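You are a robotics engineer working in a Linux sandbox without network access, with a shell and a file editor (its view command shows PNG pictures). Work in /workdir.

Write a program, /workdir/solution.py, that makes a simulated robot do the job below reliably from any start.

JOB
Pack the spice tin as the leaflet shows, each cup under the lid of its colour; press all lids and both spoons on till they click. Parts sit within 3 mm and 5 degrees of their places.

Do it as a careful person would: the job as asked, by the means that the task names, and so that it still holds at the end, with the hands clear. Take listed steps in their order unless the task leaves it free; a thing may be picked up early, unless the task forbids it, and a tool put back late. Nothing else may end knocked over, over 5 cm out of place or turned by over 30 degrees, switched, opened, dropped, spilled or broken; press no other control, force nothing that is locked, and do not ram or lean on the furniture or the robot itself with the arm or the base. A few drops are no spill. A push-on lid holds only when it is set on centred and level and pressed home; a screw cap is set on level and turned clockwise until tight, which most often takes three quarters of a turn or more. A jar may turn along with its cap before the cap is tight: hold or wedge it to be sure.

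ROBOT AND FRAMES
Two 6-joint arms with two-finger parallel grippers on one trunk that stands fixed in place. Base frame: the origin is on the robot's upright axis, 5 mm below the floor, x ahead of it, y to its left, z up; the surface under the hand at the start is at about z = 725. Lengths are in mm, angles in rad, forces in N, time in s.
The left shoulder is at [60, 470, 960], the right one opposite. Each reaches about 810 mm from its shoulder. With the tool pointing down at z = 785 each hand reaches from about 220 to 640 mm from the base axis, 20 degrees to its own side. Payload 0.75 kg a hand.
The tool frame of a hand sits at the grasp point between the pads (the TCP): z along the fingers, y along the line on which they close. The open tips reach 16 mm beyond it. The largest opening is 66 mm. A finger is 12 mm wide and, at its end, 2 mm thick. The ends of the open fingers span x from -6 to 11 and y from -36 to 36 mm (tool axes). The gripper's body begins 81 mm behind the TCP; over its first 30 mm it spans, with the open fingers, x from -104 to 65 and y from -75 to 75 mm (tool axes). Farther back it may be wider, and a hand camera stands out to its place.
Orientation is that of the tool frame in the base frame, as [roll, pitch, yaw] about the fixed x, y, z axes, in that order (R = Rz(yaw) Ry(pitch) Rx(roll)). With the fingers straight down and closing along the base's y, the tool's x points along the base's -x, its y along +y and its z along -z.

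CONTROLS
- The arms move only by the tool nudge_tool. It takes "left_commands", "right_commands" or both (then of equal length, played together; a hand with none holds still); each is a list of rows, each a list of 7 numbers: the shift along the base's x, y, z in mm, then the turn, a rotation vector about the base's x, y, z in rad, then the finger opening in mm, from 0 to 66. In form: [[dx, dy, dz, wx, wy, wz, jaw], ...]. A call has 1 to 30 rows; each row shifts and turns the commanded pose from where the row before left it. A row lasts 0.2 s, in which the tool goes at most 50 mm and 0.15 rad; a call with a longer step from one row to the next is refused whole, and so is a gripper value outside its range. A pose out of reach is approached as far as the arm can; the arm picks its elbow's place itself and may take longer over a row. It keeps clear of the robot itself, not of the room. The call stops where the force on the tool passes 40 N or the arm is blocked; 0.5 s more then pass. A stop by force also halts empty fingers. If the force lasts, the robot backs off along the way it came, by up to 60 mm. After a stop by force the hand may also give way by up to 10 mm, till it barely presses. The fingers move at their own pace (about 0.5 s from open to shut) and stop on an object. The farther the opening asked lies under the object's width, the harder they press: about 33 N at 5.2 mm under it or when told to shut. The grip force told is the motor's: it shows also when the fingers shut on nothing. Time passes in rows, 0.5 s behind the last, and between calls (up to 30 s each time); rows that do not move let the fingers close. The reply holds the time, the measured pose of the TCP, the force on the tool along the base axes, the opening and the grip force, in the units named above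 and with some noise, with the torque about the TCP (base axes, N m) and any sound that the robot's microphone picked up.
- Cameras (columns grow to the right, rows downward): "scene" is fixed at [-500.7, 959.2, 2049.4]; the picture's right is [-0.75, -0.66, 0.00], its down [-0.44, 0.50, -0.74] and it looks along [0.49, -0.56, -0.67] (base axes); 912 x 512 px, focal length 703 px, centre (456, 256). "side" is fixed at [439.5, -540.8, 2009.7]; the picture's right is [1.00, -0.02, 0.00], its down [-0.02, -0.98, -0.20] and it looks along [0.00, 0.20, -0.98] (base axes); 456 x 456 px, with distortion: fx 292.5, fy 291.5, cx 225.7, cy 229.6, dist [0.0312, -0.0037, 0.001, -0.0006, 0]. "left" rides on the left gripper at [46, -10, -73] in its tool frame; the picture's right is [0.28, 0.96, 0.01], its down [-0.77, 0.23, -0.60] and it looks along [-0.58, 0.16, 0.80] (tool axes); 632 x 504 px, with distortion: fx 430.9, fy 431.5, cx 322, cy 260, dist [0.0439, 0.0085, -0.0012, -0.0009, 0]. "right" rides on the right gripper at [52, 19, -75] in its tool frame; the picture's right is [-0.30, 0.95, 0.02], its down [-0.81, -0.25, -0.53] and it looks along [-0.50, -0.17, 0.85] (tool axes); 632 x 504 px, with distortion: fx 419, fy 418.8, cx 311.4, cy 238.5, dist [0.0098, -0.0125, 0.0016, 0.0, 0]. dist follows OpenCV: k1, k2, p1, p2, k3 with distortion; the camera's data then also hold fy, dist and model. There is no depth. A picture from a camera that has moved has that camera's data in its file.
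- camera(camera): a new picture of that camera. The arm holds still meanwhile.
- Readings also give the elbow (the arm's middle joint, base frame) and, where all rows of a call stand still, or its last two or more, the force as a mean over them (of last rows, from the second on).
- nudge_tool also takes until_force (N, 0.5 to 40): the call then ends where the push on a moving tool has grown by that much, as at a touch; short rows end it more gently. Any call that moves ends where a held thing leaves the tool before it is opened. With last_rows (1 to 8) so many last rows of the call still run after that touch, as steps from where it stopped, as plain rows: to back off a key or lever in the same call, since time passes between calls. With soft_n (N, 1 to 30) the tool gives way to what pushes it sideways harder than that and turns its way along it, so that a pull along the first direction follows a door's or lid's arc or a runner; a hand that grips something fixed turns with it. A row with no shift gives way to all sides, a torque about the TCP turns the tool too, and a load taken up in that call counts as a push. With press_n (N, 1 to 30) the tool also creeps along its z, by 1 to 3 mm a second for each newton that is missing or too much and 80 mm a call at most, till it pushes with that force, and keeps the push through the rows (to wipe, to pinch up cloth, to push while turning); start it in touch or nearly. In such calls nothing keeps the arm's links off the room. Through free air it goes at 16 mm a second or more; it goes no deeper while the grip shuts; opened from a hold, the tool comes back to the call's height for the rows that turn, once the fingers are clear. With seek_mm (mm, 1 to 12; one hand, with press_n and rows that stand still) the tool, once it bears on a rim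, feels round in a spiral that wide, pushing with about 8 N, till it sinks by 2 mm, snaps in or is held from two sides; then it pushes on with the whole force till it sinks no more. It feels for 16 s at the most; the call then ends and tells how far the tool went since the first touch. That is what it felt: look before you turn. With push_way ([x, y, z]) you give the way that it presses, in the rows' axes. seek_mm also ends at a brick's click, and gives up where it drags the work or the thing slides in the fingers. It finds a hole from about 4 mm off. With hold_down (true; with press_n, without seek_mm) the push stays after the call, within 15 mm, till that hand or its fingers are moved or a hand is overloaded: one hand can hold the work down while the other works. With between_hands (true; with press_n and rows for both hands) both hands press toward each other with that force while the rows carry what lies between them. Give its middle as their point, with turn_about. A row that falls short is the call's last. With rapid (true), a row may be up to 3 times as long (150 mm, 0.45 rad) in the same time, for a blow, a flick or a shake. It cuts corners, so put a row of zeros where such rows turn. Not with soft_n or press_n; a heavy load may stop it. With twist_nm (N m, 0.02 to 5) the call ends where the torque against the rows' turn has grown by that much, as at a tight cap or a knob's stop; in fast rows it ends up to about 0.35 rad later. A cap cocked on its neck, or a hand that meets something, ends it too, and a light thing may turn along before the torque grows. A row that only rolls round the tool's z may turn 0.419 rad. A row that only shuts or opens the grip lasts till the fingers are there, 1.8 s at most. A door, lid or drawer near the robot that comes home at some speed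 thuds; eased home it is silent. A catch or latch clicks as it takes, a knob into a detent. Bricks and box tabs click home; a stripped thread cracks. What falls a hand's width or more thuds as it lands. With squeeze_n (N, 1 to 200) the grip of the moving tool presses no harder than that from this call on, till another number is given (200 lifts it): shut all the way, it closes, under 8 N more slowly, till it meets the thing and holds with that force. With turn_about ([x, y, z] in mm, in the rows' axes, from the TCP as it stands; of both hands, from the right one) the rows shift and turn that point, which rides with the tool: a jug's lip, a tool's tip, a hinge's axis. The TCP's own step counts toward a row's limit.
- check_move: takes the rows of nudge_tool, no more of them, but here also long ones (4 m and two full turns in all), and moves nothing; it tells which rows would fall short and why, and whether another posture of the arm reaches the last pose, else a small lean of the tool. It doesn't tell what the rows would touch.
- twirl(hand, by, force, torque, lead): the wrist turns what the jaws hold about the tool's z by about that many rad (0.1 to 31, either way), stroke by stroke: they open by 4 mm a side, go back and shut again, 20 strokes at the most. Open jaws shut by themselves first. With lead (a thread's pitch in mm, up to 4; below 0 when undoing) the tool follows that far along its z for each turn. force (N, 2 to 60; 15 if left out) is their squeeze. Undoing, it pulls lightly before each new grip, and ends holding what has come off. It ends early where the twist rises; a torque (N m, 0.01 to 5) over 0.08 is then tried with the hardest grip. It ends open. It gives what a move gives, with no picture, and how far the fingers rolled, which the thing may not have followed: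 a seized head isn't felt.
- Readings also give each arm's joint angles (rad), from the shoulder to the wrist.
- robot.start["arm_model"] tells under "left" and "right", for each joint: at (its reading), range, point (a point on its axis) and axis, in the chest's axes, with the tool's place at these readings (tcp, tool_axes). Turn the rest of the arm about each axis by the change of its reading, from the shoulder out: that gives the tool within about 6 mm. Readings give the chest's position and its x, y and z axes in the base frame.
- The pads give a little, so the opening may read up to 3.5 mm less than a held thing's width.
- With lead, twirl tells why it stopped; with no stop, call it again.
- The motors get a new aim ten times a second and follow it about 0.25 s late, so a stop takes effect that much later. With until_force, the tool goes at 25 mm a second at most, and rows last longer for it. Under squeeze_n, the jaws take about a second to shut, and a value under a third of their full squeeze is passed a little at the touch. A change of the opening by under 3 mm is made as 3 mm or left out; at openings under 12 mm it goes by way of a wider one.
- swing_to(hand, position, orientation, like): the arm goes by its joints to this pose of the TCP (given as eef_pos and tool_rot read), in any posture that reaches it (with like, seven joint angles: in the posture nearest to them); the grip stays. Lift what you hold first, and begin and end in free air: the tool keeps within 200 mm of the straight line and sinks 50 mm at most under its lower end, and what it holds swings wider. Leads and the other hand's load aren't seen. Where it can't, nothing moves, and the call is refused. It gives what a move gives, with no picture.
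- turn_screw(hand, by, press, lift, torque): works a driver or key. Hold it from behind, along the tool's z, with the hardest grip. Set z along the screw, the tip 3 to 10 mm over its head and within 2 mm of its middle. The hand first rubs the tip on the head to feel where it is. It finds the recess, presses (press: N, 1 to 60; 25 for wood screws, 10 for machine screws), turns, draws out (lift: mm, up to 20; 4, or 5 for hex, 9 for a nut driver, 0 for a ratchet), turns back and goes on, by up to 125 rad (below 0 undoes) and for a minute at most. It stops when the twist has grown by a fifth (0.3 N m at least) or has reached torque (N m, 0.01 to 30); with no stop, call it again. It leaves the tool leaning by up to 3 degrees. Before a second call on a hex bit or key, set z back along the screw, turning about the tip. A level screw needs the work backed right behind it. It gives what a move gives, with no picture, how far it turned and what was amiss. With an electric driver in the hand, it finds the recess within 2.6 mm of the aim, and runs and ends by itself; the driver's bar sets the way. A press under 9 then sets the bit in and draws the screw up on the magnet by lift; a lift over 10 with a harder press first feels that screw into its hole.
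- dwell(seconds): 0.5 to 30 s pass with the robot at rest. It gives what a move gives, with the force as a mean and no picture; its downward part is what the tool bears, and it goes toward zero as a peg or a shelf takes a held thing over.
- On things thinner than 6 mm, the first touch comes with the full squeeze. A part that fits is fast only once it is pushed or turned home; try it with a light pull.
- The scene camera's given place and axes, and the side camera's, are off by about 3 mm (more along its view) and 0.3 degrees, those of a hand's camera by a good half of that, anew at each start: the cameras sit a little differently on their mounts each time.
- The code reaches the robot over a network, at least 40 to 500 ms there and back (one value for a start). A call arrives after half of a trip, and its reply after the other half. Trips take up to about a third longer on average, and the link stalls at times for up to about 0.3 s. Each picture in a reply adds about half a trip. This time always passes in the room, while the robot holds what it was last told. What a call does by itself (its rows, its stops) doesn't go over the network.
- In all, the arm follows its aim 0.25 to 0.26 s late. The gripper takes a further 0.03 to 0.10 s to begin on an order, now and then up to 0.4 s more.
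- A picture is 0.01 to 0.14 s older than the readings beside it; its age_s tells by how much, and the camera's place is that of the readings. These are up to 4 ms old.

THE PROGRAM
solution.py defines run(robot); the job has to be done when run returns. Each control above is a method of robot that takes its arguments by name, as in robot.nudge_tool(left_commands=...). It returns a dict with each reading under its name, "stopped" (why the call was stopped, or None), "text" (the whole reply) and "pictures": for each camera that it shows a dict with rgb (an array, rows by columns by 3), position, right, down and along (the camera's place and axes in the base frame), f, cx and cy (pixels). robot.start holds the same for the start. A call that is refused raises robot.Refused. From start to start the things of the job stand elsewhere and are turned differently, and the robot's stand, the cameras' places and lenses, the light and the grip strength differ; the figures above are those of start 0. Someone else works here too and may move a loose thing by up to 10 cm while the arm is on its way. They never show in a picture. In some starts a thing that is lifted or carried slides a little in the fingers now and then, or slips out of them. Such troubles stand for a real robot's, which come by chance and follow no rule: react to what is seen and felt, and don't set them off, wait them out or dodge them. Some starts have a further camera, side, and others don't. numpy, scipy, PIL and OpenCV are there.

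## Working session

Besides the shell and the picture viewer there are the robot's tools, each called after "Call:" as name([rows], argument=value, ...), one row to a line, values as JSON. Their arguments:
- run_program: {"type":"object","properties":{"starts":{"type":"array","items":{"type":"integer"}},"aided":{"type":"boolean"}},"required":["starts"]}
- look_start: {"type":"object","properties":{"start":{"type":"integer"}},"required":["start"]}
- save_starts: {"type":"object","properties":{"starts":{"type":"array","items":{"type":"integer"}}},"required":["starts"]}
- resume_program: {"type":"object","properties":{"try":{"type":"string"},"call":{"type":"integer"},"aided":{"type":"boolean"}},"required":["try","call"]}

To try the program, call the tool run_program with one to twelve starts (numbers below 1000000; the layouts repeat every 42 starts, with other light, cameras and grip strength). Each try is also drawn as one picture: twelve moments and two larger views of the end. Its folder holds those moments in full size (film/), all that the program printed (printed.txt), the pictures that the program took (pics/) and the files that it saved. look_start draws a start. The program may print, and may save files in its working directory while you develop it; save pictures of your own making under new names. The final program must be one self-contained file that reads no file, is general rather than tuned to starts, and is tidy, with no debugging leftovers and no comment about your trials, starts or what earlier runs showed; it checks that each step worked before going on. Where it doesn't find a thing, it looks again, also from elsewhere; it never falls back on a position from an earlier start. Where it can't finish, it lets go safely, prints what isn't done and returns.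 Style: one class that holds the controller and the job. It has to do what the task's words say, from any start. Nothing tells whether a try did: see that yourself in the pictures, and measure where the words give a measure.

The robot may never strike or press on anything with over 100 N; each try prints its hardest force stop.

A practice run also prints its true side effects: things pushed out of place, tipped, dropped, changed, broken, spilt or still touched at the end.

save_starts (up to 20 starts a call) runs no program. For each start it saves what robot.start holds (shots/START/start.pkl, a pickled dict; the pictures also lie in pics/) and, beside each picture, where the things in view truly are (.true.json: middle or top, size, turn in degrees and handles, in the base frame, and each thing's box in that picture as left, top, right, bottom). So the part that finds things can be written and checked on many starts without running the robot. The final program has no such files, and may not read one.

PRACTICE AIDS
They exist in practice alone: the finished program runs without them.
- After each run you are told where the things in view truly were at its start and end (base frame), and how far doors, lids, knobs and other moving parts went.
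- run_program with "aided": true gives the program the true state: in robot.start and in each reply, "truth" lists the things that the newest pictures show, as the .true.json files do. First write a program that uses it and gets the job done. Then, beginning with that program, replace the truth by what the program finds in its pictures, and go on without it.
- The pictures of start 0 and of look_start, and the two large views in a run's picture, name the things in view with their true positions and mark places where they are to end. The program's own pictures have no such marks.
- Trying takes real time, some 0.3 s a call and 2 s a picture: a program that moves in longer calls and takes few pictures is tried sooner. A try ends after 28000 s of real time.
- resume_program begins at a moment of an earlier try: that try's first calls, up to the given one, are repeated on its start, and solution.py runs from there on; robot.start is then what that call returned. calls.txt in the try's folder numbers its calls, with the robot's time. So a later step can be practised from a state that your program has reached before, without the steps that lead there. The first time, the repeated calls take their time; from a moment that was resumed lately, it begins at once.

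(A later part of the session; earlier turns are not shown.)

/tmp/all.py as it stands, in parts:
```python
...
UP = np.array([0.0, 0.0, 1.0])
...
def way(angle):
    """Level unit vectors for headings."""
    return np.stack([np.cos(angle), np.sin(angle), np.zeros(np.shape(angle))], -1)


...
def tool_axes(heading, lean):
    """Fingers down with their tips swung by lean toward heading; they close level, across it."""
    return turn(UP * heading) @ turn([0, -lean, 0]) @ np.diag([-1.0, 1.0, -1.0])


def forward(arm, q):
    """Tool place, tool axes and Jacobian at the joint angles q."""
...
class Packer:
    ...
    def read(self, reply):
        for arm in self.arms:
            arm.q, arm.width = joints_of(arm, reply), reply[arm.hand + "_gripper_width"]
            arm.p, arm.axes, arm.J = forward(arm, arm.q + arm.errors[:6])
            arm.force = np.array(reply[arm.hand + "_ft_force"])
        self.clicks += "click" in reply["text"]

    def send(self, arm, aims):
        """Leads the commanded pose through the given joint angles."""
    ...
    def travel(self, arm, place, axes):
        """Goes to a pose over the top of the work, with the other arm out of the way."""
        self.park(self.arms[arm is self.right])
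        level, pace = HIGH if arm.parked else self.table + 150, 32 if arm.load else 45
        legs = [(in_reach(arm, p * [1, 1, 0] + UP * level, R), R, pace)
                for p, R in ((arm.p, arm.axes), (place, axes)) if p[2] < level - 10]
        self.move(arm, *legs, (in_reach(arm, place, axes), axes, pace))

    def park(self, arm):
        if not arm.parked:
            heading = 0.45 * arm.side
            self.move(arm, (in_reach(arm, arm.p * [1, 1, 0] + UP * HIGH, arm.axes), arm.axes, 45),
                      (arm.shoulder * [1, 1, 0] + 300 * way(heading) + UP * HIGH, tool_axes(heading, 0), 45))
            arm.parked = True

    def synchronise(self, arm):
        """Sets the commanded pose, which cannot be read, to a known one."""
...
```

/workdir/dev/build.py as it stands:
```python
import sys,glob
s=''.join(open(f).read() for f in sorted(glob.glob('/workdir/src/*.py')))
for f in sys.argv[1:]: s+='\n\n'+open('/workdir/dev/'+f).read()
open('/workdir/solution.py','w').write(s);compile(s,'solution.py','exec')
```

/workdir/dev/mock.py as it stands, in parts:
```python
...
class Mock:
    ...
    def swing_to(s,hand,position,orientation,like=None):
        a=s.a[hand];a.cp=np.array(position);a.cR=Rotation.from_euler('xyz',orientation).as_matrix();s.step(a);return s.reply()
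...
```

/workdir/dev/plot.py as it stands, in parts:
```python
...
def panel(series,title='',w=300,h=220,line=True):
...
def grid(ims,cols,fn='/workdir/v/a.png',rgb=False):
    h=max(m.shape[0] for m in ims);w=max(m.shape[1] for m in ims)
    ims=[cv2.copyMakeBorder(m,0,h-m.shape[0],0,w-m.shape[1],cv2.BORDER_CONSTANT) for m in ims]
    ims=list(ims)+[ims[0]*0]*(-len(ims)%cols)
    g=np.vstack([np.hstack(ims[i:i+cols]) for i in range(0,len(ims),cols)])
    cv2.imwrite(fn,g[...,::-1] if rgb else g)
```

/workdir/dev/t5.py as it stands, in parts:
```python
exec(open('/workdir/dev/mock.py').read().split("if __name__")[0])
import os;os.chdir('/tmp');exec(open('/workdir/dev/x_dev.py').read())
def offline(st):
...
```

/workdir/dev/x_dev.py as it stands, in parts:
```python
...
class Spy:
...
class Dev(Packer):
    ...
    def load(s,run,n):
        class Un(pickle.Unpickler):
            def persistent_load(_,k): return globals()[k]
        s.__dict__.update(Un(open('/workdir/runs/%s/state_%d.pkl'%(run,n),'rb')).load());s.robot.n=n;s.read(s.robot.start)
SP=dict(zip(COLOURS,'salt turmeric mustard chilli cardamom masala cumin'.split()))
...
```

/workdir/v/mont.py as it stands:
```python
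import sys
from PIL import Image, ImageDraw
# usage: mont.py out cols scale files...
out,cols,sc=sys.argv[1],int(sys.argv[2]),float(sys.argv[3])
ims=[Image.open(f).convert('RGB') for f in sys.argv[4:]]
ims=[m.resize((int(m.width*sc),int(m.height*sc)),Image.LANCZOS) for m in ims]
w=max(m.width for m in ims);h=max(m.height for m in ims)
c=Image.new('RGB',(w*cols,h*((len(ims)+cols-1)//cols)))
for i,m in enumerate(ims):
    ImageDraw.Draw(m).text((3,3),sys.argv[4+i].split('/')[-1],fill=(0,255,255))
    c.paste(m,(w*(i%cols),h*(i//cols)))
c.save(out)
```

Call:
resume_program(try="016_start35", call=242, aided=true)

```text
start 35: the program crashed; ended at 446 s after 0 calls; force stops 0; side effects: none; picture: runs/017_start35/film.png
truly, at the start (base frame, mm): round spice tin middle [346.0, -61.0, 754.0], turned 167.0 degrees; salt cup middle [428.0, -335.0, 748.0], turned 54.0 degrees; turmeric cup middle [303.0, -365.0, 748.0], turned 18.0 degrees; mustard cup middle [374.0, -386.0, 748.0], turned 109.0 degrees; chilli cup middle [429.0, -222.0, 748.0], turned 92.0 degrees; cardamom cup middle [366.0, -318.0, 748.0], turned 86.0 degrees; masala cup middle [360.0, -224.0, 748.0], turned 10.0 degrees; cumin cup middle [293.0, -292.0, 748.0], turned 163.0 degrees; white cup lid middle [315.0, 426.0, 739.0], turned -94.0 degrees; yellow cup lid middle [417.0, 298.0, 739.0], turned 69.0 degrees; black cup lid middle [387.0, 419.0, 739.0], turned 107.0 degrees; red cup lid middle [299.0, 361.0, 739.0], turned 74.0 degrees; green cup lid middle [429.0, 362.0, 739.0], turned 80.0 degrees; orange cup lid middle [359.0, 348.0, 739.0], turned -54.0 degrees; brown cup lid middle [339.0, 288.0, 739.0], turned 155.0 degrees; glass tin lid middle [388.0, 162.0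, 747.0], turned -13.0 degrees
truly, at the end (base frame, mm): round spice tin middle [346.0, -59.0, 754.0], turned 165.0 degrees; salt cup middle [347.0, -57.0, 748.0], turned 94.0 degrees; turmeric cup middle [317.0, -103.0, 748.0], turned 58.0 degrees; mustard cup middle [369.0, -107.0, 748.0], turned -142.0 degrees; chilli cup middle [401.0, -64.0, 748.0], turned 72.0 degrees; cardamom cup middle [379.0, -15.0, 748.0], turned 95.0 degrees; masala cup middle [328.0, -6.0, 748.0], turned 125.0 degrees; cumin cup middle [293.0, -55.0, 748.0], turned -66.0 degrees; white cup lid middle [315.0, 426.0, 739.0], turned -94.0 degrees; yellow cup lid middle [417.0, 298.0, 739.0], turned 69.0 degrees; black cup lid middle [387.0, 419.0, 739.0], turned 107.0 degrees; red cup lid middle [299.0, 361.0, 739.0], turned 74.0 degrees; green cup lid middle [429.0, 362.0, 739.0], turned 80.0 degrees; orange cup lid middle [359.0, 348.0, 739.0], turned -54.0 degrees; brown cup lid middle [339.0, 288.0, 739.0], turned 155.0 degrees; glass tin lid middle [388.0, 162.0, 747.0], turned -13.0 degrees
Traceback (most recent call last):
  File "solution.py", line 1017, in run
    P=Dev(Spy(robot));P.load('016_start35',242)
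  File "solution.py", line 566, in __init__
    self.arms = self.right, self.left = [arm_of(robot.start, hand) for hand in HANDS]
                                         ~~~~~~^^^^^^^^^^^^^^^^^^^
  File "solution.py", line 151, in arm_of
    place, lens = camera_pose(start["pictures"][hand])
                              ~~~~~~~~~~~~~~~~~^^^^^^
KeyError: 'left'
```

```bash
cd /workdir && python - <<'E'
s=open('dev/x_dev.py').read()
s=s.replace(";s.robot.n=n;s.read(s.robot.start)",";s.robot.n=n;s.views=[]")
s+='''def resume(robot,run,n):
    P=Dev.__new__(Dev);P.robot=Spy(robot);P.load(run,n);return P
'''
open('dev/x_dev.py','w').write(s)
s=open('dev/x_lid.py').read().replace("P=Dev(Spy(robot));P.load('016_start35',242)","P=resume(robot,'016_start35',242);print([k for k in robot.start])")
open('dev/x_lid.py','w').write(s)
E
python dev/build.py x_dev.py x_lid.py
```

```text
(no output)
```

Call:
resume_program(try="016_start35", call=242, aided=true)

```text
start 35: the program crashed; ended at 488 s after 24 calls; force stops 1, the hardest at 40 N; side effects: masala salt lid is still touched; picture: runs/018_start35/film.png
truly, at the start (base frame, mm): round spice tin middle [346.0, -61.0, 754.0], turned 167.0 degrees; salt cup middle [428.0, -335.0, 748.0], turned 54.0 degrees; turmeric cup middle [303.0, -365.0, 748.0], turned 18.0 degrees; mustard cup middle [374.0, -386.0, 748.0], turned 109.0 degrees; chilli cup middle [429.0, -222.0, 748.0], turned 92.0 degrees; cardamom cup middle [366.0, -318.0, 748.0], turned 86.0 degrees; masala cup middle [360.0, -224.0, 748.0], turned 10.0 degrees; cumin cup middle [293.0, -292.0, 748.0], turned 163.0 degrees; white cup lid middle [315.0, 426.0, 739.0], turned -94.0 degrees; yellow cup lid middle [417.0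, 298.0, 739.0], turned 69.0 degrees; black cup lid middle [387.0, 419.0, 739.0], turned 107.0 degrees; red cup lid middle [299.0, 361.0, 739.0], turned 74.0 degrees; green cup lid middle [429.0, 362.0, 739.0], turned 80.0 degrees; orange cup lid middle [359.0, 348.0, 739.0], turned -54.0 degrees; brown cup lid middle [339.0, 288.0, 739.0], turned 155.0 degrees; glass tin lid middle [388.0, 162.0, 747.0], turned -13.0 degrees
truly, at the end (base frame, mm): round spice tin middle [346.0, -59.0, 754.0], turned 165.0 degrees; salt cup middle [345.0, -55.0, 748.0], turned 97.0 degrees; turmeric cup middle [317.0, -103.0, 748.0], turned 58.0 degrees; mustard cup middle [369.0, -106.0, 748.0], turned -142.0 degrees; chilli cup middle [400.0, -64.0, 748.0], turned 72.0 degrees; cardamom cup middle [379.0, -15.0, 748.0], turned 95.0 degrees; masala cup middle [328.0, -6.0, 748.0], turned 125.0 degrees; cumin cup middle [293.0, -55.0, 748.0], turned -66.0 degrees; white cup lid middle [347.0, -57.0, 773.0], turned -72.0 degrees; yellow cup lid middle [417.0, 298.0, 739.0], turned 69.0 degrees; black cup lid middle [387.0, 419.0, 739.0], turned 107.0 degrees; red cup lid middle [299.0, 361.0, 739.0], turned 74.0 degrees; green cup lid middle [429.0, 362.0, 739.0], turned 80.0 degrees; orange cup lid middle [359.0, 348.0, 739.0], turned -54.0 degrees; brown cup lid middle [339.0, 288.0, 739.0], turned 155.0 degrees; glass tin lid middle [388.0, 162.0, 747.0], turned -13.0 degrees
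['stopped', 'text', 'clock', 'left_eef_pos', 'left_tool_rot', 'left_ft_force', 'left_moment', 'left_gripper_width', 'left_finger_force', 'left_joint angles', 'left_elbow', 'right_eef_pos', 'right_tool_rot', 'right_ft_force', 'right_moment', 'right_gripper_width', 'right_finger_force', 'right_joint angles', 'right_elbow', 'chest position', 'chest axes', 'taken', 'truth', 'pictures', 'arm_model']
white lid 0.6 left [ 0.  -0.2 -1. ] [ 0.1 -0.2 -1. ] True
   width 10.9
   hold [ 0.3 -0.5 -0.5] [  3.9 -14.5  -0.7]
   cup (np.float64(0.33962264150943394), 0.37857142857142856) [-1.4 -0.8 -0. ]
   [-0.3  0.6 -2.6] [-0.2 -0.3  0.8] [-0.2 -0.1 -0.1]
== saved 258 over white lid t 479.6
   [ 0.5 -0.7  2.9] [-1.8  1.6  6.8]
   f 3 [ 0.5 -0.8  4.8] [-3.7  1.   0.6] [ 2. -2. 10.] 10.9 0
   f 6 [-0.7  1.2  1.8] [4.2 2.5 3.1] [  6.7 -11.   12. ] 11.2 0
   f 9 [-1.5  2.8  0.2] [9.1 5.7 5.3] [ 11.5 -17.8  14.6] 10.9 0
   f 12 [-1.8  3.2  0.1] [9.4 6.  8.5] [ 10.3 -15.2  16. ] 10.9 0
   f 15 [-3.   5.6 -1.4] [15.9 10.   5.5] [  6.1 -11.9  18.7] 10.9 0
   f 18 [-3.4  6.  -1.7] [16.9 11.2  7. ] [ 12.  -20.   23.8] 10.9 0
  ! 266 {'stopped': 'stopped in row 2 (left hand): the force on the tool passed its limit at 40 N (the readings are from after the stop); the commanded pose is now the measured one', 'stops so far': '1, the hardest at 40 N', 'stopped in row 2 (left hand)': 'the force on the tool passed its limit at 40 N (th
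Traceback (most recent call last):
  File "solution.py", line 1034, in run
    n=P.clicks;P.send(a,[a0-J*f/KP]*2);print('   f',f,a.p+a.axes@a.hold-site.at,turn_of(a.axes@R.T)*1e3,a.force,a.width,P.clicks)
               ~~~~~~^^^^^^^^^^^^^^^^^
  File "solution.py", line 594, in send
    raise Trouble(f"the {arm.hand} arm was stopped: {reply['stopped']}")
<run_path>.Trouble: the left arm was stopped: stopped in row 2 (left hand): the force on the tool passed its limit at 40 N (the readings are from after the stop); the commanded pose is now the measured one
```

```bash
cd /workdir && cat runs/018_start35/trace.txt | cut -c1-260; ls runs/018_start35/ runs/018_start35/film; python v/mont.py v/a.png 3 0.8 runs/018_start35/fit_*.jpg
```

```text
244 454.1 r goal [ 330.1 -339.5 1085. ] miss [-2.1 -0.2  0.3] [-0.9 -5.5  7.9] F [11.2  5.4  4.9] w 65.8 spare [-4.8  9.4 -8.3  1.1  3.6  3.4]
245 458.5 l goal [306.  450.7 822.5] miss [-0.5  1.4 -0.8] [ 5.5 -1.6  0.6] F [1.7 1.8 7.1] w 66.1 spare [ 1.6  0.1 -3.5  6.5  6.2 -3.3]
247 460.6 l goal [309.8 431.4 777. ] miss [-0.4 -0.4  0.4] [-0.8  4.4 -2.6] F [-1.1  1.2  7.1] w 22.1 spare [ 0.4  0.5 -1.2  8.  -4.2 -5.6]
248 462.2 l goal [309.9 431.4 769. ] miss [ 0.1 -0.1 -0.3] [ 1.  -0.6  2. ] F [-2.6  1.1  6. ] w 22.1 spare [-0.7 -0.3 -1.7  7.2 -1.1 -7.6]
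249 464.2 l goal [309.9 431.4 756.6] miss [ 2.6 -0.8  0.2] [ -2.  -11.6   2.3] F [2.9 1.1 5.5] w 22.1 spare [ -2.3  -0.4  -0.8 -13.    8.6   9.4]
250 465.4 l goal [309.7 431.4 756.3] miss [-1.2  0.2 -0.4] [ 4.5  6.9 -4.6] F [ 9.  -0.4 -9.7] w 22.1 spare [-5.1 -1.6  0.3  7.6  4.1 -9.1]
251 466.4 l goal [309.8 431.3 755.5] miss [-0.7 -0.4  0.6] [-2.2 -3.4  0.2] F [-5.3  0.9  5.6] w 22.1 spare [-4.9  2.8 -4.9 -3.1  6.7  1.5]
253 470.1 l goal [309.3 431.4 806.1] miss [-0.2  0.6 -0.9] [ 2.3 -0.6  3.2] F [ -1.    1.  -10.7] w 10.9 spare [-4.6 -1.2 -2.6  8.4  5.7 -9.6]
254 475.1 l goal [347.5 -56.  830.5] miss [-0.  -0.7  0.1] [-0.8  0.8 -3.9] F [ 2.  -3.7  5.3] w 10.9 spare [-0.1 -2.7  5.6 -0.4 -2.4  4.5]
256 477.2 l goal [346.9 -57.3 807.2] miss [-0.1  0.6 -2.6] [1.  5.5 1.3] F [-11.5  21.2   2.6] w 10.9 spare [ 1.7 -6.4  4.9 -5.2 -1.1  6.2]
257 478.4 l goal [347.  -57.3 799.2] miss [-0.2 -0.3  0.8] [0.2 0.3 0.1] F [-8.6 15.7  3.2] w 10.9 spare [ 1.2 -6.   7.7 -5.3 -4.3  5.6]
258 479.6 l goal [347.  -57.3 794.2] miss [-0.2 -0.  -0.1] [-1.7 -1.8 -0.4] F [ 2.9 -3.9  4.3] w 10.9 spare [ 0.6 -3.4  2.  -4.4  1.3  5.1]
259 480.8 l goal [347.  -57.3 789.2] miss [ 0.4 -0.6  2.9] [-3.2 -3.1 -0.4] F [-1.8  1.6  6.8] w 10.9 spare [ 0.4  1.4  2.6 -3.2  0.3  4.9]
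  ! 266 {'stopped': 'stopped in row 2 (left hand): the force on the tool passed its limit at 40 N (the readings are from after the stop); the commanded pose is now the measured one', 'stops so far': '1, the hardest at 40 N', 'stopped in row 2 (left hand)': 'th
runs/018_start35/:
calls.txt
film
film.png
fit_246_1.jpg
fit_255_1.jpg
fit_255_2.jpg
pics
printed.txt
solution.py
state_258.pkl
trace.txt
view_246.pkl
view_255.pkl

runs/018_start35/film:
00_446s.png
01_446s.png
02_446s.png
03_470s.png
04_470s.png
05_470s.png
06_470s.png
07_470s.png
08_470s.png
09_488s.png
10_488s.png
11_488s.png
```

View /workdir/v/a.png

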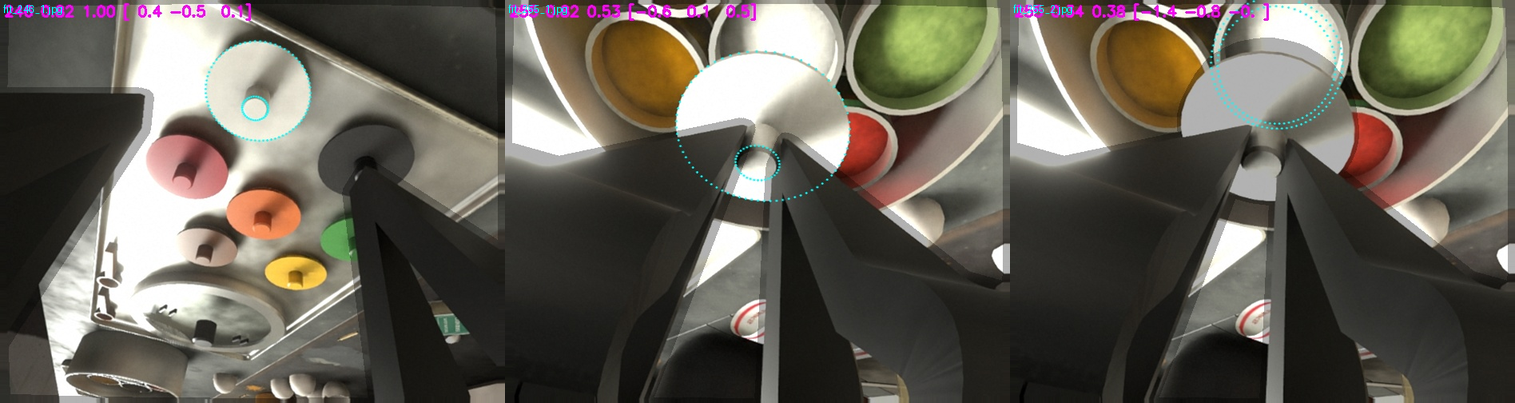

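```bash
cd /workdir && cat dev/kp.py dev/x_fric.py dev/a_fric.py; ls runs/01[0-3]_*/*.pkl runs/00*/*.pkl; cat dev/plot.py
```

```text
exec(open('/workdir/dev/off.py').read())
ims=[]
for run,h in (('006_start0','right'),('006_start5','left'),('006_start12','right'),('007_start0','right')):
    L=pickle.load(open(f'/workdir/runs/{run}/log.pkl','rb'));a=arm_of(L[0][2],h);X=[];Y=[]
    p,R,_=forward(a,a.q0);qc=a.q0
    for e in L[1:]:
        n,k,r=e[:3]
        if n=='nudge_tool' and h+'_commands' in k:
            for row in k[h+'_commands']: p=p+row[:3];R=turn(row[3:6])@R
            q=joints_of(a,r);qc=inverse(a,p,R,q)
            if qc is None or abs(q[4])<.4: continue
            J=forward(a,q)[2];X.append(qc-q);Y.append(-J.T@np.r_[r[h+'_ft_force'],np.array(r[h+'_moment'])*1000]/1000)
    X=np.array(X);Y=np.array(Y)
    print(run,[round(np.polyfit(np.diff(X[:,j]),np.diff(Y[:,j]),1)[0]) for j in range(6)])
    ims+=[panel([(X[:,j]*1e3,Y[:,j])],f'{run} j{j}',line=False) for j in range(6)]
grid(ims,6)
import pickle
def run(robot):
    P=Packer(robot);P.read(robot.start);log=[];rng=np.random.default_rng(1)
    def mv(a,*legs,**k):
        ok=P.move(a,*legs,**k)
        if not ok or norm(a.p-legs[-1][0])>25 or norm(turn_of(a.axes@legs[-1][1].T))>.2: raise Trouble(str((ok,a.hand,a.p,legs[-1][0],a.q)))
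    try:
      for a,s in zip(P.arms,(1,-1)):
        mv(a,(a.p*[1,1,0]+[-40,0,1080],a.axes,45),(a.shoulder+300*way(s*.45)+UP*120,tool_axes(s*.45,0),45));P.synchronise(a)
      for a,s in zip(P.arms,(1,-1)):
        for r,lean in ((250,0),(350,0),(450,0),(520,0),(560,0),(580,0),(620,.3),(640,.3),(660,.6),(700,.6),(515,.6),(400,.6),(300,.6)):
            h=s*rng.uniform(.75,.95);p=a.shoulder*[1,1,0]+r*way(h)+UP*865;R=tool_axes(h+(rng.uniform(-1,1) if lean==0 else 0),lean)
            def note(tag,t): log.append((a.hand,r,lean,tag,a.p-t,turn_of(a.axes@R.T),a.aim-a.q,a.sense.copy(),a.q,a.J,a.force))
            mv(a,(p+UP*30,R,45),(p,R,10),rest=2);note('arr',p)
            for i in range(2): mv(a,(p-UP*3*(i+1),R,5));note('c%d'%i,p-UP*3*(i+1))
            mv(a,(p-UP*36,R,6));note('down',p-UP*36)
            for i in range(2): mv(a,(p-UP*(33-3*i),R,5));note('u%d'%i,p-UP*(33-3*i))
            mv(a,(p,R,6));note('up',p)
        mv(a,(a.p*[1,1,0]+UP*1000,a.axes,45),(a.shoulder+300*way(s*.45)+UP*120,tool_axes(s*.45,0),45))
    except Trouble as e: print('ABORT',e)
    pickle.dump(log,open('log.pkl','wb'));print(len(log),np.max([norm(e[4]) for e in log]))
exec(open('/workdir/dev/off.py').read())
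runs=sorted(glob.glob('/workdir/runs/*/log.pkl'))[-int(sys.argv[1]):];ims=[];A=[]
for f in runs:
    L=pickle.load(open(f,'rb'));A+=L
    for j in range(6):
        ser=[]
        for h in HANDS:
            for sg in (1,-1):
                E=[e for e in L if e[0]==h and e[7][j]*sg>.99 and e[3] in ('arr','down','up')]
                ser.append(([e[1] for e in E],[e[6][j]*1e3 for e in E]))
        ims.append(panel(ser,f.split('/')[-2]+' j%d'%j,line=False))
for tag in dict.fromkeys(e[3] for e in A):
    E=[e for e in A if e[3]==tag];D=np.array([[e[4]@way(hd),e[4]@way(hd+np.pi/2),e[4][2],norm(e[5][:2])*1e3] for e in E for hd in [e[8][0]*(1 if e[0]=='right' else -1)]])
    print(tag,'mean',D.mean(0),'sd',D.std(0),'max',abs(D).max(0))
    ims.append(panel([([e[1] for e in E],D[:,i]) for i in range(3)],tag+' rad(b) tan(r) z(g)',line=False))
grid(ims,6)
runs/004_start0/log.pkl
runs/005_start0/log.pkl
runs/006_start0/log.pkl
runs/006_start12/log.pkl
runs/006_start5/log.pkl
runs/007_start0/log.pkl
runs/009_start0/log.pkl
runs/010_start0/log.pkl
runs/011_start0/log.pkl
runs/012_start0/log.pkl
runs/012_start12/log.pkl
runs/012_start9/log.pkl
runs/013_start0/log.pkl
import numpy as np,cv2
COL=[(200,0,0),(0,0,220),(0,150,0),(200,0,200),(0,150,200),(0,0,0),(200,150,0)]
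def panel(series,title='',w=300,h=220,line=True):
    im=np.full((h,w,3),255,np.uint8)
    X=np.concatenate([np.asarray(s[0],float) for s in series]);Y=np.concatenate([np.asarray(s[1],float) for s in series])
    x0,x1,y0,y1=np.nanmin(X),np.nanmax(X)+1e-9,np.nanmin(Y),np.nanmax(Y)+1e-9
    f=lambda x,y:(int(40+(x-x0)/(x1-x0)*(w-50)),int(h-20-(y-y0)/(y1-y0)*(h-40)))
    cv2.rectangle(im,f(x0,y0),f(x1,y1),(180,180,180))
    if y0<0<y1: cv2.line(im,f(x0,0),f(x1,0),(200,200,200))
    if x0<0<x1: cv2.line(im,f(0,y0),f(0,y1),(200,200,200))
    for s,c in zip(series,COL*9):
        P=[f(x,y) for x,y in zip(*s) if np.isfinite(y)]
        for p in P: cv2.circle(im,p,2 if len(P)<300 else 1,c,-1)
        if line: cv2.polylines(im,[np.array(P)],False,c)
    for t,p in (('%.3g'%y1,(0,25)),('%.3g'%y0,(0,h-20)),('%.3g'%x0,(35,h-5)),('%.3g'%x1,(w-45,h-5)),(title,(50,12))): cv2.putText(im,t,p,0,0.38,(0,0,0),1,cv2.LINE_AA)
    return im
def grid(ims,cols,fn='/workdir/v/a.png',rgb=False):
    h=max(m.shape[0] for m in ims);w=max(m.shape[1] for m in ims)
    ims=[cv2.copyMakeBorder(m,0,h-m.shape[0],0,w-m.shape[1],cv2.BORDER_CONSTANT) for m in ims]
    ims=list(ims)+[ims[0]*0]*(-len(ims)%cols)
    g=np.vstack([np.hstack(ims[i:i+cols]) for i in range(0,len(ims),cols)])
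    cv2.imwrite(fn,g[...,::-1] if rgb else g)
```

```bash
cd /workdir && cat > dev/x_id.py <<'E'
def run(robot):
    P=Dev(Spy(robot));P.table=720;L=[]
    for a in P.arms: P.park(a);P.synchronise(a)
    a=P.left;h=-.9
    P.travel(a,a.shoulder*[1,1,0]+560*way(h)+UP*880,tool_axes(h,.2))
    def note(tag): r=P.robot.last;L.append((tag,a.aim.copy(),a.q.copy(),np.r_[r['left_ft_force'],1000*np.array(r['left_moment'])],forward(a,a.q)[2]))
    for i in range(8): P.send(a,[a.aim]*3);note('zero')
    d=np.array([0,1e-4,0,0,0,0])
    for i in range(10): P.send(a,[a.aim+d*(-1)**i]*4);note('tiny')
    for i in range(10): P.send(a,[a.aim+d,a.aim]*5+[a.aim]*3);note('many')
    for i in range(10): P.send(a,[a.aim-d*150,a.aim]+[a.aim]*3);note('big')
    aim=a.aim;p,R,_=forward(a,aim)
    for i in range(8):
        P.read(P.robot.swing_to(hand=a.hand,position=p.tolist(),like=np.insert(aim,2,0).tolist(),orientation=Rotation.from_matrix(R).as_euler("xyz").tolist()));note('swing')
    for j,s in enumerate((.002,.008,.004,.003,.003,.003)):
        for sg in [-1]*7+[1]*7:
            P.send(a,[a.aim+np.eye(6)[j]*s*sg]*4);note('j%d'%j)
    pickle.dump(L,open('log.pkl','wb'))
E
python dev/build.py x_dev.py x_id.py
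```

```text
(no output)
```

Call:
run_program(starts=[35], aided=true)

```text
start 35: the program ran to its end; ended at 206 s after 135 calls; force stops 0; side effects: none; picture: runs/019_start35/film.png
truly, at the start (base frame, mm): round spice tin middle [346.0, -61.0, 754.0], turned 167.0 degrees; salt cup middle [428.0, -335.0, 748.0], turned 54.0 degrees; turmeric cup middle [303.0, -365.0, 748.0], turned 18.0 degrees; mustard cup middle [374.0, -386.0, 748.0], turned 109.0 degrees; chilli cup middle [429.0, -222.0, 748.0], turned 92.0 degrees; cardamom cup middle [366.0, -318.0, 748.0], turned 86.0 degrees; masala cup middle [360.0, -224.0, 748.0], turned 10.0 degrees; cumin cup middle [293.0, -292.0, 748.0], turned 163.0 degrees; white cup lid middle [315.0, 426.0, 739.0], turned -94.0 degrees; yellow cup lid middle [417.0, 298.0, 739.0], turned 69.0 degrees; black cup lid middle [387.0, 419.0, 739.0], turned 107.0 degrees; red cup lid middle [299.0, 361.0, 739.0], turned 74.0 degrees; green cup lid middle [429.0, 362.0, 739.0], turned 80.0 degrees; orange cup lid middle [359.0, 348.0, 739.0], turned -54.0 degrees; brown cup lid middle [339.0, 288.0, 739.0], turned 155.0 degrees; glass tin lid middle [388.0, 162.0, 747.0], turned -13.0 degrees
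truly, at the end (base frame, mm): round spice tin middle [346.0, -61.0, 754.0], turned 167.0 degrees; salt cup middle [428.0, -335.0, 748.0], turned 54.0 degrees; turmeric cup middle [303.0, -365.0, 748.0], turned 18.0 degrees; mustard cup middle [374.0, -386.0, 748.0], turned 109.0 degrees; chilli cup middle [429.0, -222.0, 748.0], turned 92.0 degrees; cardamom cup middle [366.0, -318.0, 748.0], turned 86.0 degrees; masala cup middle [360.0, -224.0, 748.0], turned 10.0 degrees; cumin cup middle [293.0, -292.0, 748.0], turned 163.0 degrees; white cup lid middle [315.0, 426.0, 739.0], turned -94.0 degrees; yellow cup lid middle [417.0, 298.0, 739.0], turned 69.0 degrees; black cup lid middle [387.0, 419.0, 739.0], turned 107.0 degrees; red cup lid middle [299.0, 361.0, 739.0], turned 74.0 degrees; green cup lid middle [429.0, 362.0, 739.0], turned 80.0 degrees; orange cup lid middle [359.0, 348.0, 739.0], turned -54.0 degrees; brown cup lid middle [339.0, 288.0, 739.0], turned 155.0 degrees; glass tin lid middle [388.0, 162.0, 747.0], turned -13.0 degrees
```

```bash
cd /workdir && cat > /tmp/t.py <<'E'
exec(open('/workdir/dev/off.py').read())
L=pickle.load(open('runs/019_start35/log.pkl','rb'));q0=L[0][2];a0=L[0][1]
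np.set_printoptions(precision=2,suppress=True,linewidth=200,floatmode='fixed',sign=' ')
print(L[0][4][:3].round())
for t,aim,q,F,J in L[:46]: print(t.ljust(5),'dq',((q-q0)*1e3).round(1),'tau',-J.T@F/1000,'dp',(J[:3]@(q-q0)).round(1))
ims=[]
for j in range(6):
    E=[e for e in L if e[0]=='j%d'%j];ims.append(panel([([(e[1]-e[2])[j]*1e3 for e in E],[(-e[4].T@e[3])[j]/1e3 for e in E])],'tau vs aim-q %d'%j))
for j in range(6):
    E=[e for e in L if e[0]=='j%d'%j];ims.append(panel([([(e[1]-a0)[j]*1e3 for e in E],[(e[2]-q0)[j]*1e3 for e in E])],'q vs aim %d'%j))
KP=np.array([43,265,106,10,37,10.4])
for j in range(6):
    ims.append(panel([(range(len(L)),[(e[2]+(-e[4].T@e[3])/1e3/KP-e[1])[j]*1e3 for e in L])],'true aim - believed %d'%j))
grid(ims,6)
E
python /tmp/t.py
```

```text
[[-440.00  -49.00 -173.00 -139.00 -121.00    0.00]
 [-347.00   63.00  219.00 -109.00  154.00    0.00]
 [  -0.00 -560.00 -328.00    0.00  -40.00    0.00]]
zero  dq [ 0.00  0.00  0.00  0.00  0.00  0.00] tau [-0.34  2.96  2.25  0.08  0.43  0.12] dp [ 0.00  0.00  0.00]
zero  dq [ 0.00  0.00  0.00  0.00  0.00  0.00] tau [ 0.15  2.46  1.76  0.20  0.24  0.08] dp [ 0.00  0.00  0.00]
zero  dq [ 0.00  0.00  0.00  0.00  0.00  0.00] tau [ 0.24  2.35  2.07  0.18  0.53  0.06] dp [ 0.00  0.00  0.00]
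zero  dq [ 0.00  0.00  0.00  0.00  0.00  0.00] tau [-0.19  2.90  2.23  0.02  0.43  0.04] dp [ 0.00  0.00  0.00]
zero  dq [ 0.00  0.00  0.00  0.00  0.00  0.00] tau [ 0.32  2.79  2.34  0.22  0.56  0.07] dp [ 0.00  0.00  0.00]
zero  dq [ 0.00  0.00  0.00  0.00  0.00  0.00] tau [-0.04  2.68  2.06  0.14  0.40  0.08] dp [ 0.00  0.00  0.00]
zero  dq [ 0.00  0.00  0.00  0.00  0.00  0.00] tau [ 0.52  2.97  2.39  0.27  0.55  0.07] dp [ 0.00  0.00  0.00]
zero  dq [ 0.00  0.00  0.00  0.00  0.00  0.00] tau [ 0.75  2.74  2.24  0.36  0.52  0.08] dp [ 0.00  0.00  0.00]
tiny  dq [ 0.00  0.00  0.00  0.00  0.00  0.00] tau [ 0.75  3.08  2.53  0.32  0.60  0.04] dp [ 0.00  0.00  0.00]
tiny  dq [-0.60  2.30  0.00  1.70 -0.20 -0.70] tau [ 0.17  1.48 -0.03  0.19 -0.74  0.05] dp [-0.10  0.20 -1.30]
tiny  dq [-0.60  2.30 -0.00  1.70  0.20 -0.70] tau [-0.43  1.58  0.00 -0.00 -0.76  0.05] dp [-0.10  0.20 -1.30]
tiny  dq [-0.60  2.30 -0.00  1.70  0.20 -0.70] tau [ 0.14  1.44 -0.09  0.13 -0.76  0.03] dp [-0.10  0.20 -1.30]
tiny  dq [-0.50  2.30  0.10  1.80  0.20 -0.70] tau [-0.05  1.38  0.04  0.06 -0.55  0.05] dp [-0.20  0.20 -1.30]
tiny  dq [-0.50  2.30  0.10  1.80  0.20 -0.70] tau [-0.36  1.88  0.30 -0.04 -0.54  0.02] dp [-0.20  0.20 -1.30]
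tiny  dq [-0.50  2.30  0.10  1.80  0.20 -0.70] tau [ 0.12  2.60  1.40  0.10 -0.10  0.01] dp [-0.20  0.20 -1.30]
tiny  dq [-0.50  2.30  0.10  1.80  0.20 -0.70] tau [ 0.11  2.29  1.31  0.06 -0.01 -0.04] dp [-0.20  0.20 -1.30]
tiny  dq [-0.50  2.30  0.10  1.80  0.20 -0.70] tau [-0.18  1.21  0.04  0.00 -0.47  0.00] dp [-0.20  0.20 -1.30]
tiny  dq [-0.50  2.30  0.10  1.80  0.20 -0.70] tau [-0.24  1.07 -0.18  0.01 -0.61  0.04] dp [-0.20  0.20 -1.30]
many  dq [-2.10  2.20  3.20  2.10 -0.10 -2.50] tau [-0.61  3.14  2.98 -0.10  1.00  0.03] dp [-0.00  1.40 -2.30]
many  dq [-2.10  2.20  3.20  2.10 -0.10 -2.50] tau [-0.05  0.43 -1.90  0.03 -1.71  0.01] dp [-0.00  1.40 -2.30]
many  dq [-2.20  2.50  3.50  2.00 -2.20 -2.50] tau [-0.45  1.67  1.37 -0.06  0.37  0.00] dp [ 0.20  1.10 -2.40]
many  dq [-2.20  2.50  3.50  2.00 -2.20 -2.50] tau [-0.43  2.04  1.16 -0.08  0.07  0.00] dp [ 0.20  1.10 -2.40]
many  dq [-2.20  2.50  3.50  2.00 -2.20 -2.50] tau [-0.47  1.90  0.83 -0.08 -0.14  0.01] dp [ 0.20  1.10 -2.40]
many  dq [-2.20  2.50  3.50  2.00 -2.20 -2.50] tau [-0.23  1.61  0.77 -0.03 -0.07 -0.00] dp [ 0.20  1.10 -2.40]
many  dq [-2.20  2.60  3.40  2.00 -1.60 -2.50] tau [-0.25  1.99  1.11 -0.03  0.06  0.01] dp [ 0.10  1.20 -2.50]
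many  dq [-2.10  2.40  4.00  2.10 -3.40 -2.50] tau [ 0.13  1.38  0.65  0.11 -0.04  0.07] dp [ 0.20  1.00 -2.50]
many  dq [-2.20  2.30  4.10  2.00 -3.30 -2.50] tau [-0.63  0.91  0.02 -0.08 -0.38  0.03] dp [ 0.20  1.10 -2.50]
many  dq [-2.20  2.30  4.10  2.00 -3.30 -2.50] tau [-0.26  1.09  0.32 -0.01 -0.20 -0.00] dp [ 0.20  1.10 -2.50]
big   dq [-2.20  2.50  3.90  2.00 -3.20 -2.50] tau [ 0.36  2.03  2.35  0.10  0.90 -0.03] dp [ 0.30  1.10 -2.50]
big   dq [-2.20  2.40  4.20  2.00  1.70 -2.60] tau [-0.17  1.39  0.17 -0.02 -0.63 -0.00] dp [-0.40  1.90 -2.80]
big   dq [-2.20  2.40  4.20  2.00  1.70 -2.60] tau [ 0.55  0.24 -1.64  0.21 -1.41  0.02] dp [-0.40  1.90 -2.80]
big   dq [-2.10  2.60  3.80  2.10  1.80 -2.50] tau [-0.06 -1.64 -5.37  0.02 -3.54 -0.02] dp [-0.40  1.80 -2.70]
big   dq [-2.20  2.60  3.70  2.00  1.70 -2.60] tau [ 0.46  0.40 -1.32  0.14 -1.20 -0.03] dp [-0.30  1.80 -2.70]
big   dq [-2.20  3.30  2.10  2.00  3.40 -2.60] tau [-0.89 -2.29 -5.70 -0.26 -3.54 -0.00] dp [-0.20  1.80 -2.70]
big   dq [-2.10  3.10  1.90  2.00  3.50 -2.50] tau [-0.17  0.56 -1.31 -0.02 -1.29  0.02] dp [-0.30  1.70 -2.50]
big   dq [-2.20  3.00  2.10  2.00  3.50 -2.60] tau [ 0.27  0.83 -1.24  0.07 -1.32 -0.01] dp [-0.20  1.70 -2.50]
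big   dq [-2.30  3.10  1.80  2.00  3.40 -2.60] tau [-0.42  1.19 -0.56 -0.15 -1.01 -0.07] dp [-0.20  1.70 -2.50]
big   dq [-2.20  3.10  1.80  2.00  1.80 -2.60] tau [-0.24  0.51 -0.98 -0.04 -1.11  0.03] dp [ 0.00  1.40 -2.40]
swing dq [-2.20  3.10  1.80  2.00  1.80 -2.60] tau [-0.57  0.67 -0.71 -0.14 -0.97  0.01] dp [ 0.00  1.40 -2.40]
swing dq [-2.20  3.10  1.80  2.00  1.80 -2.60] tau [-0.17  0.45 -1.19  0.01 -1.26  0.03] dp [ 0.00  1.40 -2.40]
swing dq [-2.20  3.10  1.80  2.00  1.80 -2.60] tau [-0.13  1.01 -0.57 -0.02 -0.98 -0.01] dp [ 0.00  1.40 -2.40]
swing dq [-2.20  3.10  1.80  2.00  1.80 -2.60] tau [-0.80  0.91 -0.79 -0.23 -1.11 -0.02] dp [ 0.00  1.40 -2.40]
swing dq [-2.20  3.10  1.80  2.00  1.80 -2.60] tau [-0.32  0.44 -1.01 -0.10 -1.13 -0.05] dp [ 0.00  1.40 -2.40]
swing dq [-2.20  3.10  1.80  2.00  1.80 -2.60] tau [ 0.04  0.69 -0.72  0.09 -0.97 -0.00] dp [ 0.00  1.40 -2.40]
swing dq [-2.20  3.10  1.80  2.00  1.80 -2.60] tau [-0.52  0.74 -0.70 -0.11 -0.93  0.02] dp [ 0.00  1.40 -2.40]
swing dq [-2.20  3.10  1.80  2.00  1.80 -2.60] tau [-0.02  0.78 -0.90  0.00 -1.15 -0.02] dp [ 0.00  1.40 -2.40]
```

View /workdir/v/a.png

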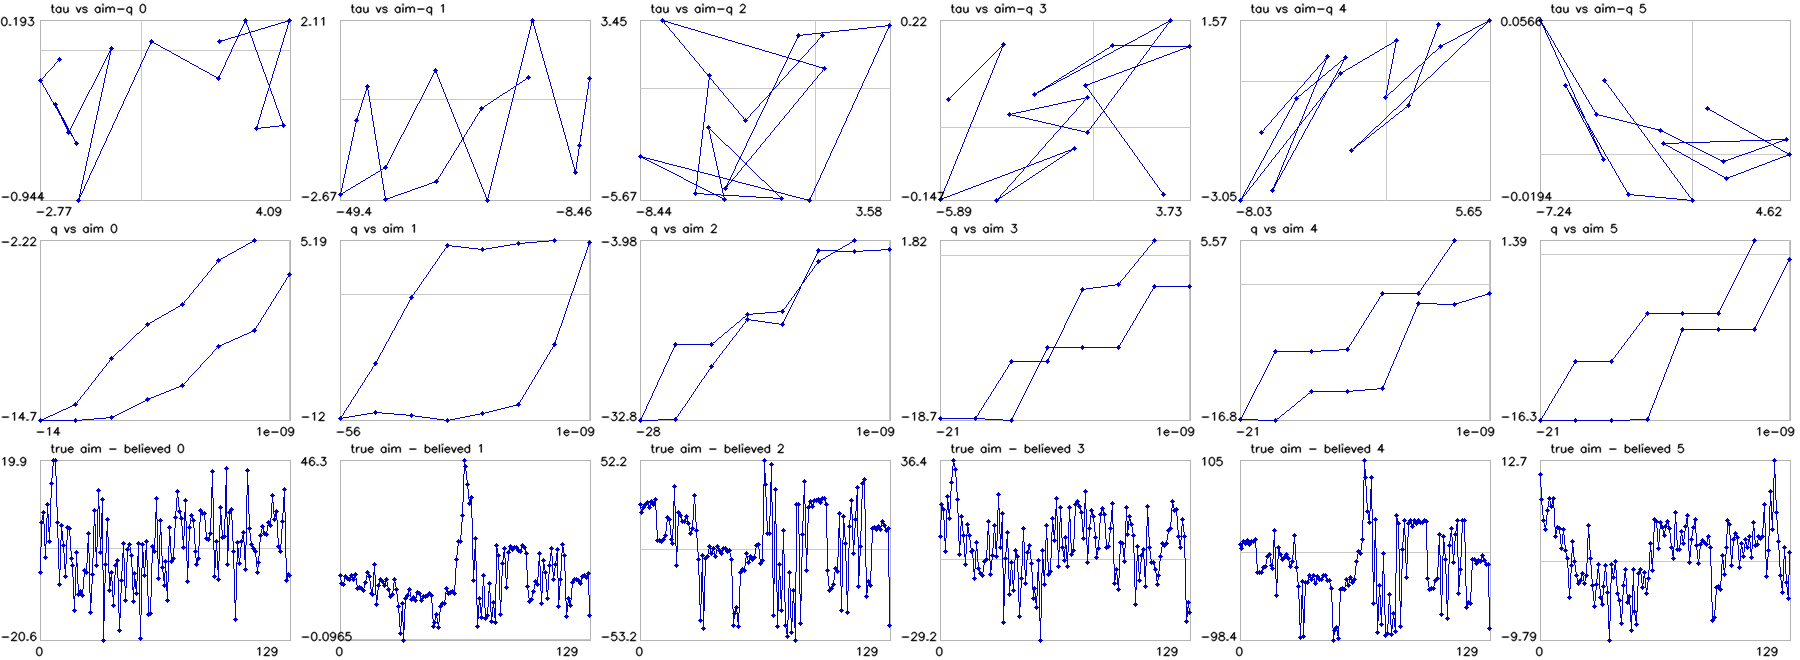

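```bash
cd /workdir && cat > dev/x_id.py <<'E'
def run(robot):
    P=Dev(Spy(robot));P.table=720;L=[];rng=np.random.default_rng(0)
    for a in P.arms: P.park(a);P.synchronise(a)
    a=P.left;h=-.9
    P.travel(a,a.shoulder*[1,1,0]+520*way(h)+UP*880,tool_axes(h,.2))
    def note(tag): r=P.robot.last;L.append((tag,a.aim.copy(),a.q.copy(),np.r_[r['left_ft_force'],1000*np.array(r['left_moment'])],forward(a,a.q)[2],r['clock']))
    def swing(aim):
        p,R,_=forward(a,aim);P.read(P.robot.swing_to(hand=a.hand,position=p.tolist(),like=np.insert(aim,2,0).tolist(),orientation=Rotation.from_matrix(R).as_euler("xyz").tolist()));a.aim=aim
    A=a.aim;d=np.array([.02,.06,.04,.03,.03,.03])
    ramp=lambda A,n=6:[A-d*(1-i/n) for i in range(n+1)]
    for i in range(10): P.send(a,[A-d]*2+ramp(A)+[A]);note('same')
    for i in range(10): P.send(a,[A-d]*2+ramp(A));note('norest')
    for i in range(10): P.send(a,[A-d]*2+ramp(A,20)+[A]*3);note('slow')
    for i in range(10): P.send(a,[A-d]*2);swing(A);note('swing')
    for i in range(14): B=A+rng.normal(size=6)*.005;P.send(a,[B-d]*2);swing(B);note('rswing')
    pickle.dump(L,open('log.pkl','wb'))
E
python dev/build.py x_dev.py x_id.py
cat > /tmp/t.py <<'E'
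exec(open('/workdir/dev/off.py').read())
L=pickle.load(open(sorted(glob.glob('runs/*/log.pkl'))[-1],'rb'))
np.set_printoptions(precision=1,suppress=True,linewidth=200,floatmode='fixed',sign=' ');e0=np.mean([e[2]-e[1] for e in L],0)
for t,aim,q,F,J,c in L: print(t.ljust(6),c,'q-aim',(q-aim)*1e3,'dp',J@(q-aim-e0)*[1,1,1,1e3,1e3,1e3],'F',F[:3])
E
```

```text
(no output)
```

Call:
run_program(starts=[35], aided=true)

```text
start 35: the program ran to its end; ended at 174 s after 83 calls; force stops 0; side effects: none; picture: runs/020_start35/film.png
truly, at the start (base frame, mm): round spice tin middle [346.0, -61.0, 754.0], turned 167.0 degrees; salt cup middle [428.0, -335.0, 748.0], turned 54.0 degrees; turmeric cup middle [303.0, -365.0, 748.0], turned 18.0 degrees; mustard cup middle [374.0, -386.0, 748.0], turned 109.0 degrees; chilli cup middle [429.0, -222.0, 748.0], turned 92.0 degrees; cardamom cup middle [366.0, -318.0, 748.0], turned 86.0 degrees; masala cup middle [360.0, -224.0, 748.0], turned 10.0 degrees; cumin cup middle [293.0, -292.0, 748.0], turned 163.0 degrees; white cup lid middle [315.0, 426.0, 739.0], turned -94.0 degrees; yellow cup lid middle [417.0, 298.0, 739.0], turned 69.0 degrees; black cup lid middle [387.0, 419.0, 739.0], turned 107.0 degrees; red cup lid middle [299.0, 361.0, 739.0], turned 74.0 degrees; green cup lid middle [429.0, 362.0, 739.0], turned 80.0 degrees; orange cup lid middle [359.0, 348.0, 739.0], turned -54.0 degrees; brown cup lid middle [339.0, 288.0, 739.0], turned 155.0 degrees; glass tin lid middle [388.0, 162.0, 747.0], turned -13.0 degrees
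truly, at the end (base frame, mm): round spice tin middle [346.0, -61.0, 754.0], turned 167.0 degrees; salt cup middle [428.0, -335.0, 748.0], turned 54.0 degrees; turmeric cup middle [303.0, -365.0, 748.0], turned 18.0 degrees; mustard cup middle [374.0, -386.0, 748.0], turned 109.0 degrees; chilli cup middle [429.0, -222.0, 748.0], turned 92.0 degrees; cardamom cup middle [366.0, -318.0, 748.0], turned 86.0 degrees; masala cup middle [360.0, -224.0, 748.0], turned 10.0 degrees; cumin cup middle [293.0, -292.0, 748.0], turned 163.0 degrees; white cup lid middle [315.0, 426.0, 739.0], turned -94.0 degrees; yellow cup lid middle [417.0, 298.0, 739.0], turned 69.0 degrees; black cup lid middle [387.0, 419.0, 739.0], turned 107.0 degrees; red cup lid middle [299.0, 361.0, 739.0], turned 74.0 degrees; green cup lid middle [429.0, 362.0, 739.0], turned 80.0 degrees; orange cup lid middle [359.0, 348.0, 739.0], turned -54.0 degrees; brown cup lid middle [339.0, 288.0, 739.0], turned 155.0 degrees; glass tin lid middle [388.0, 162.0, 747.0], turned -13.0 degrees
```

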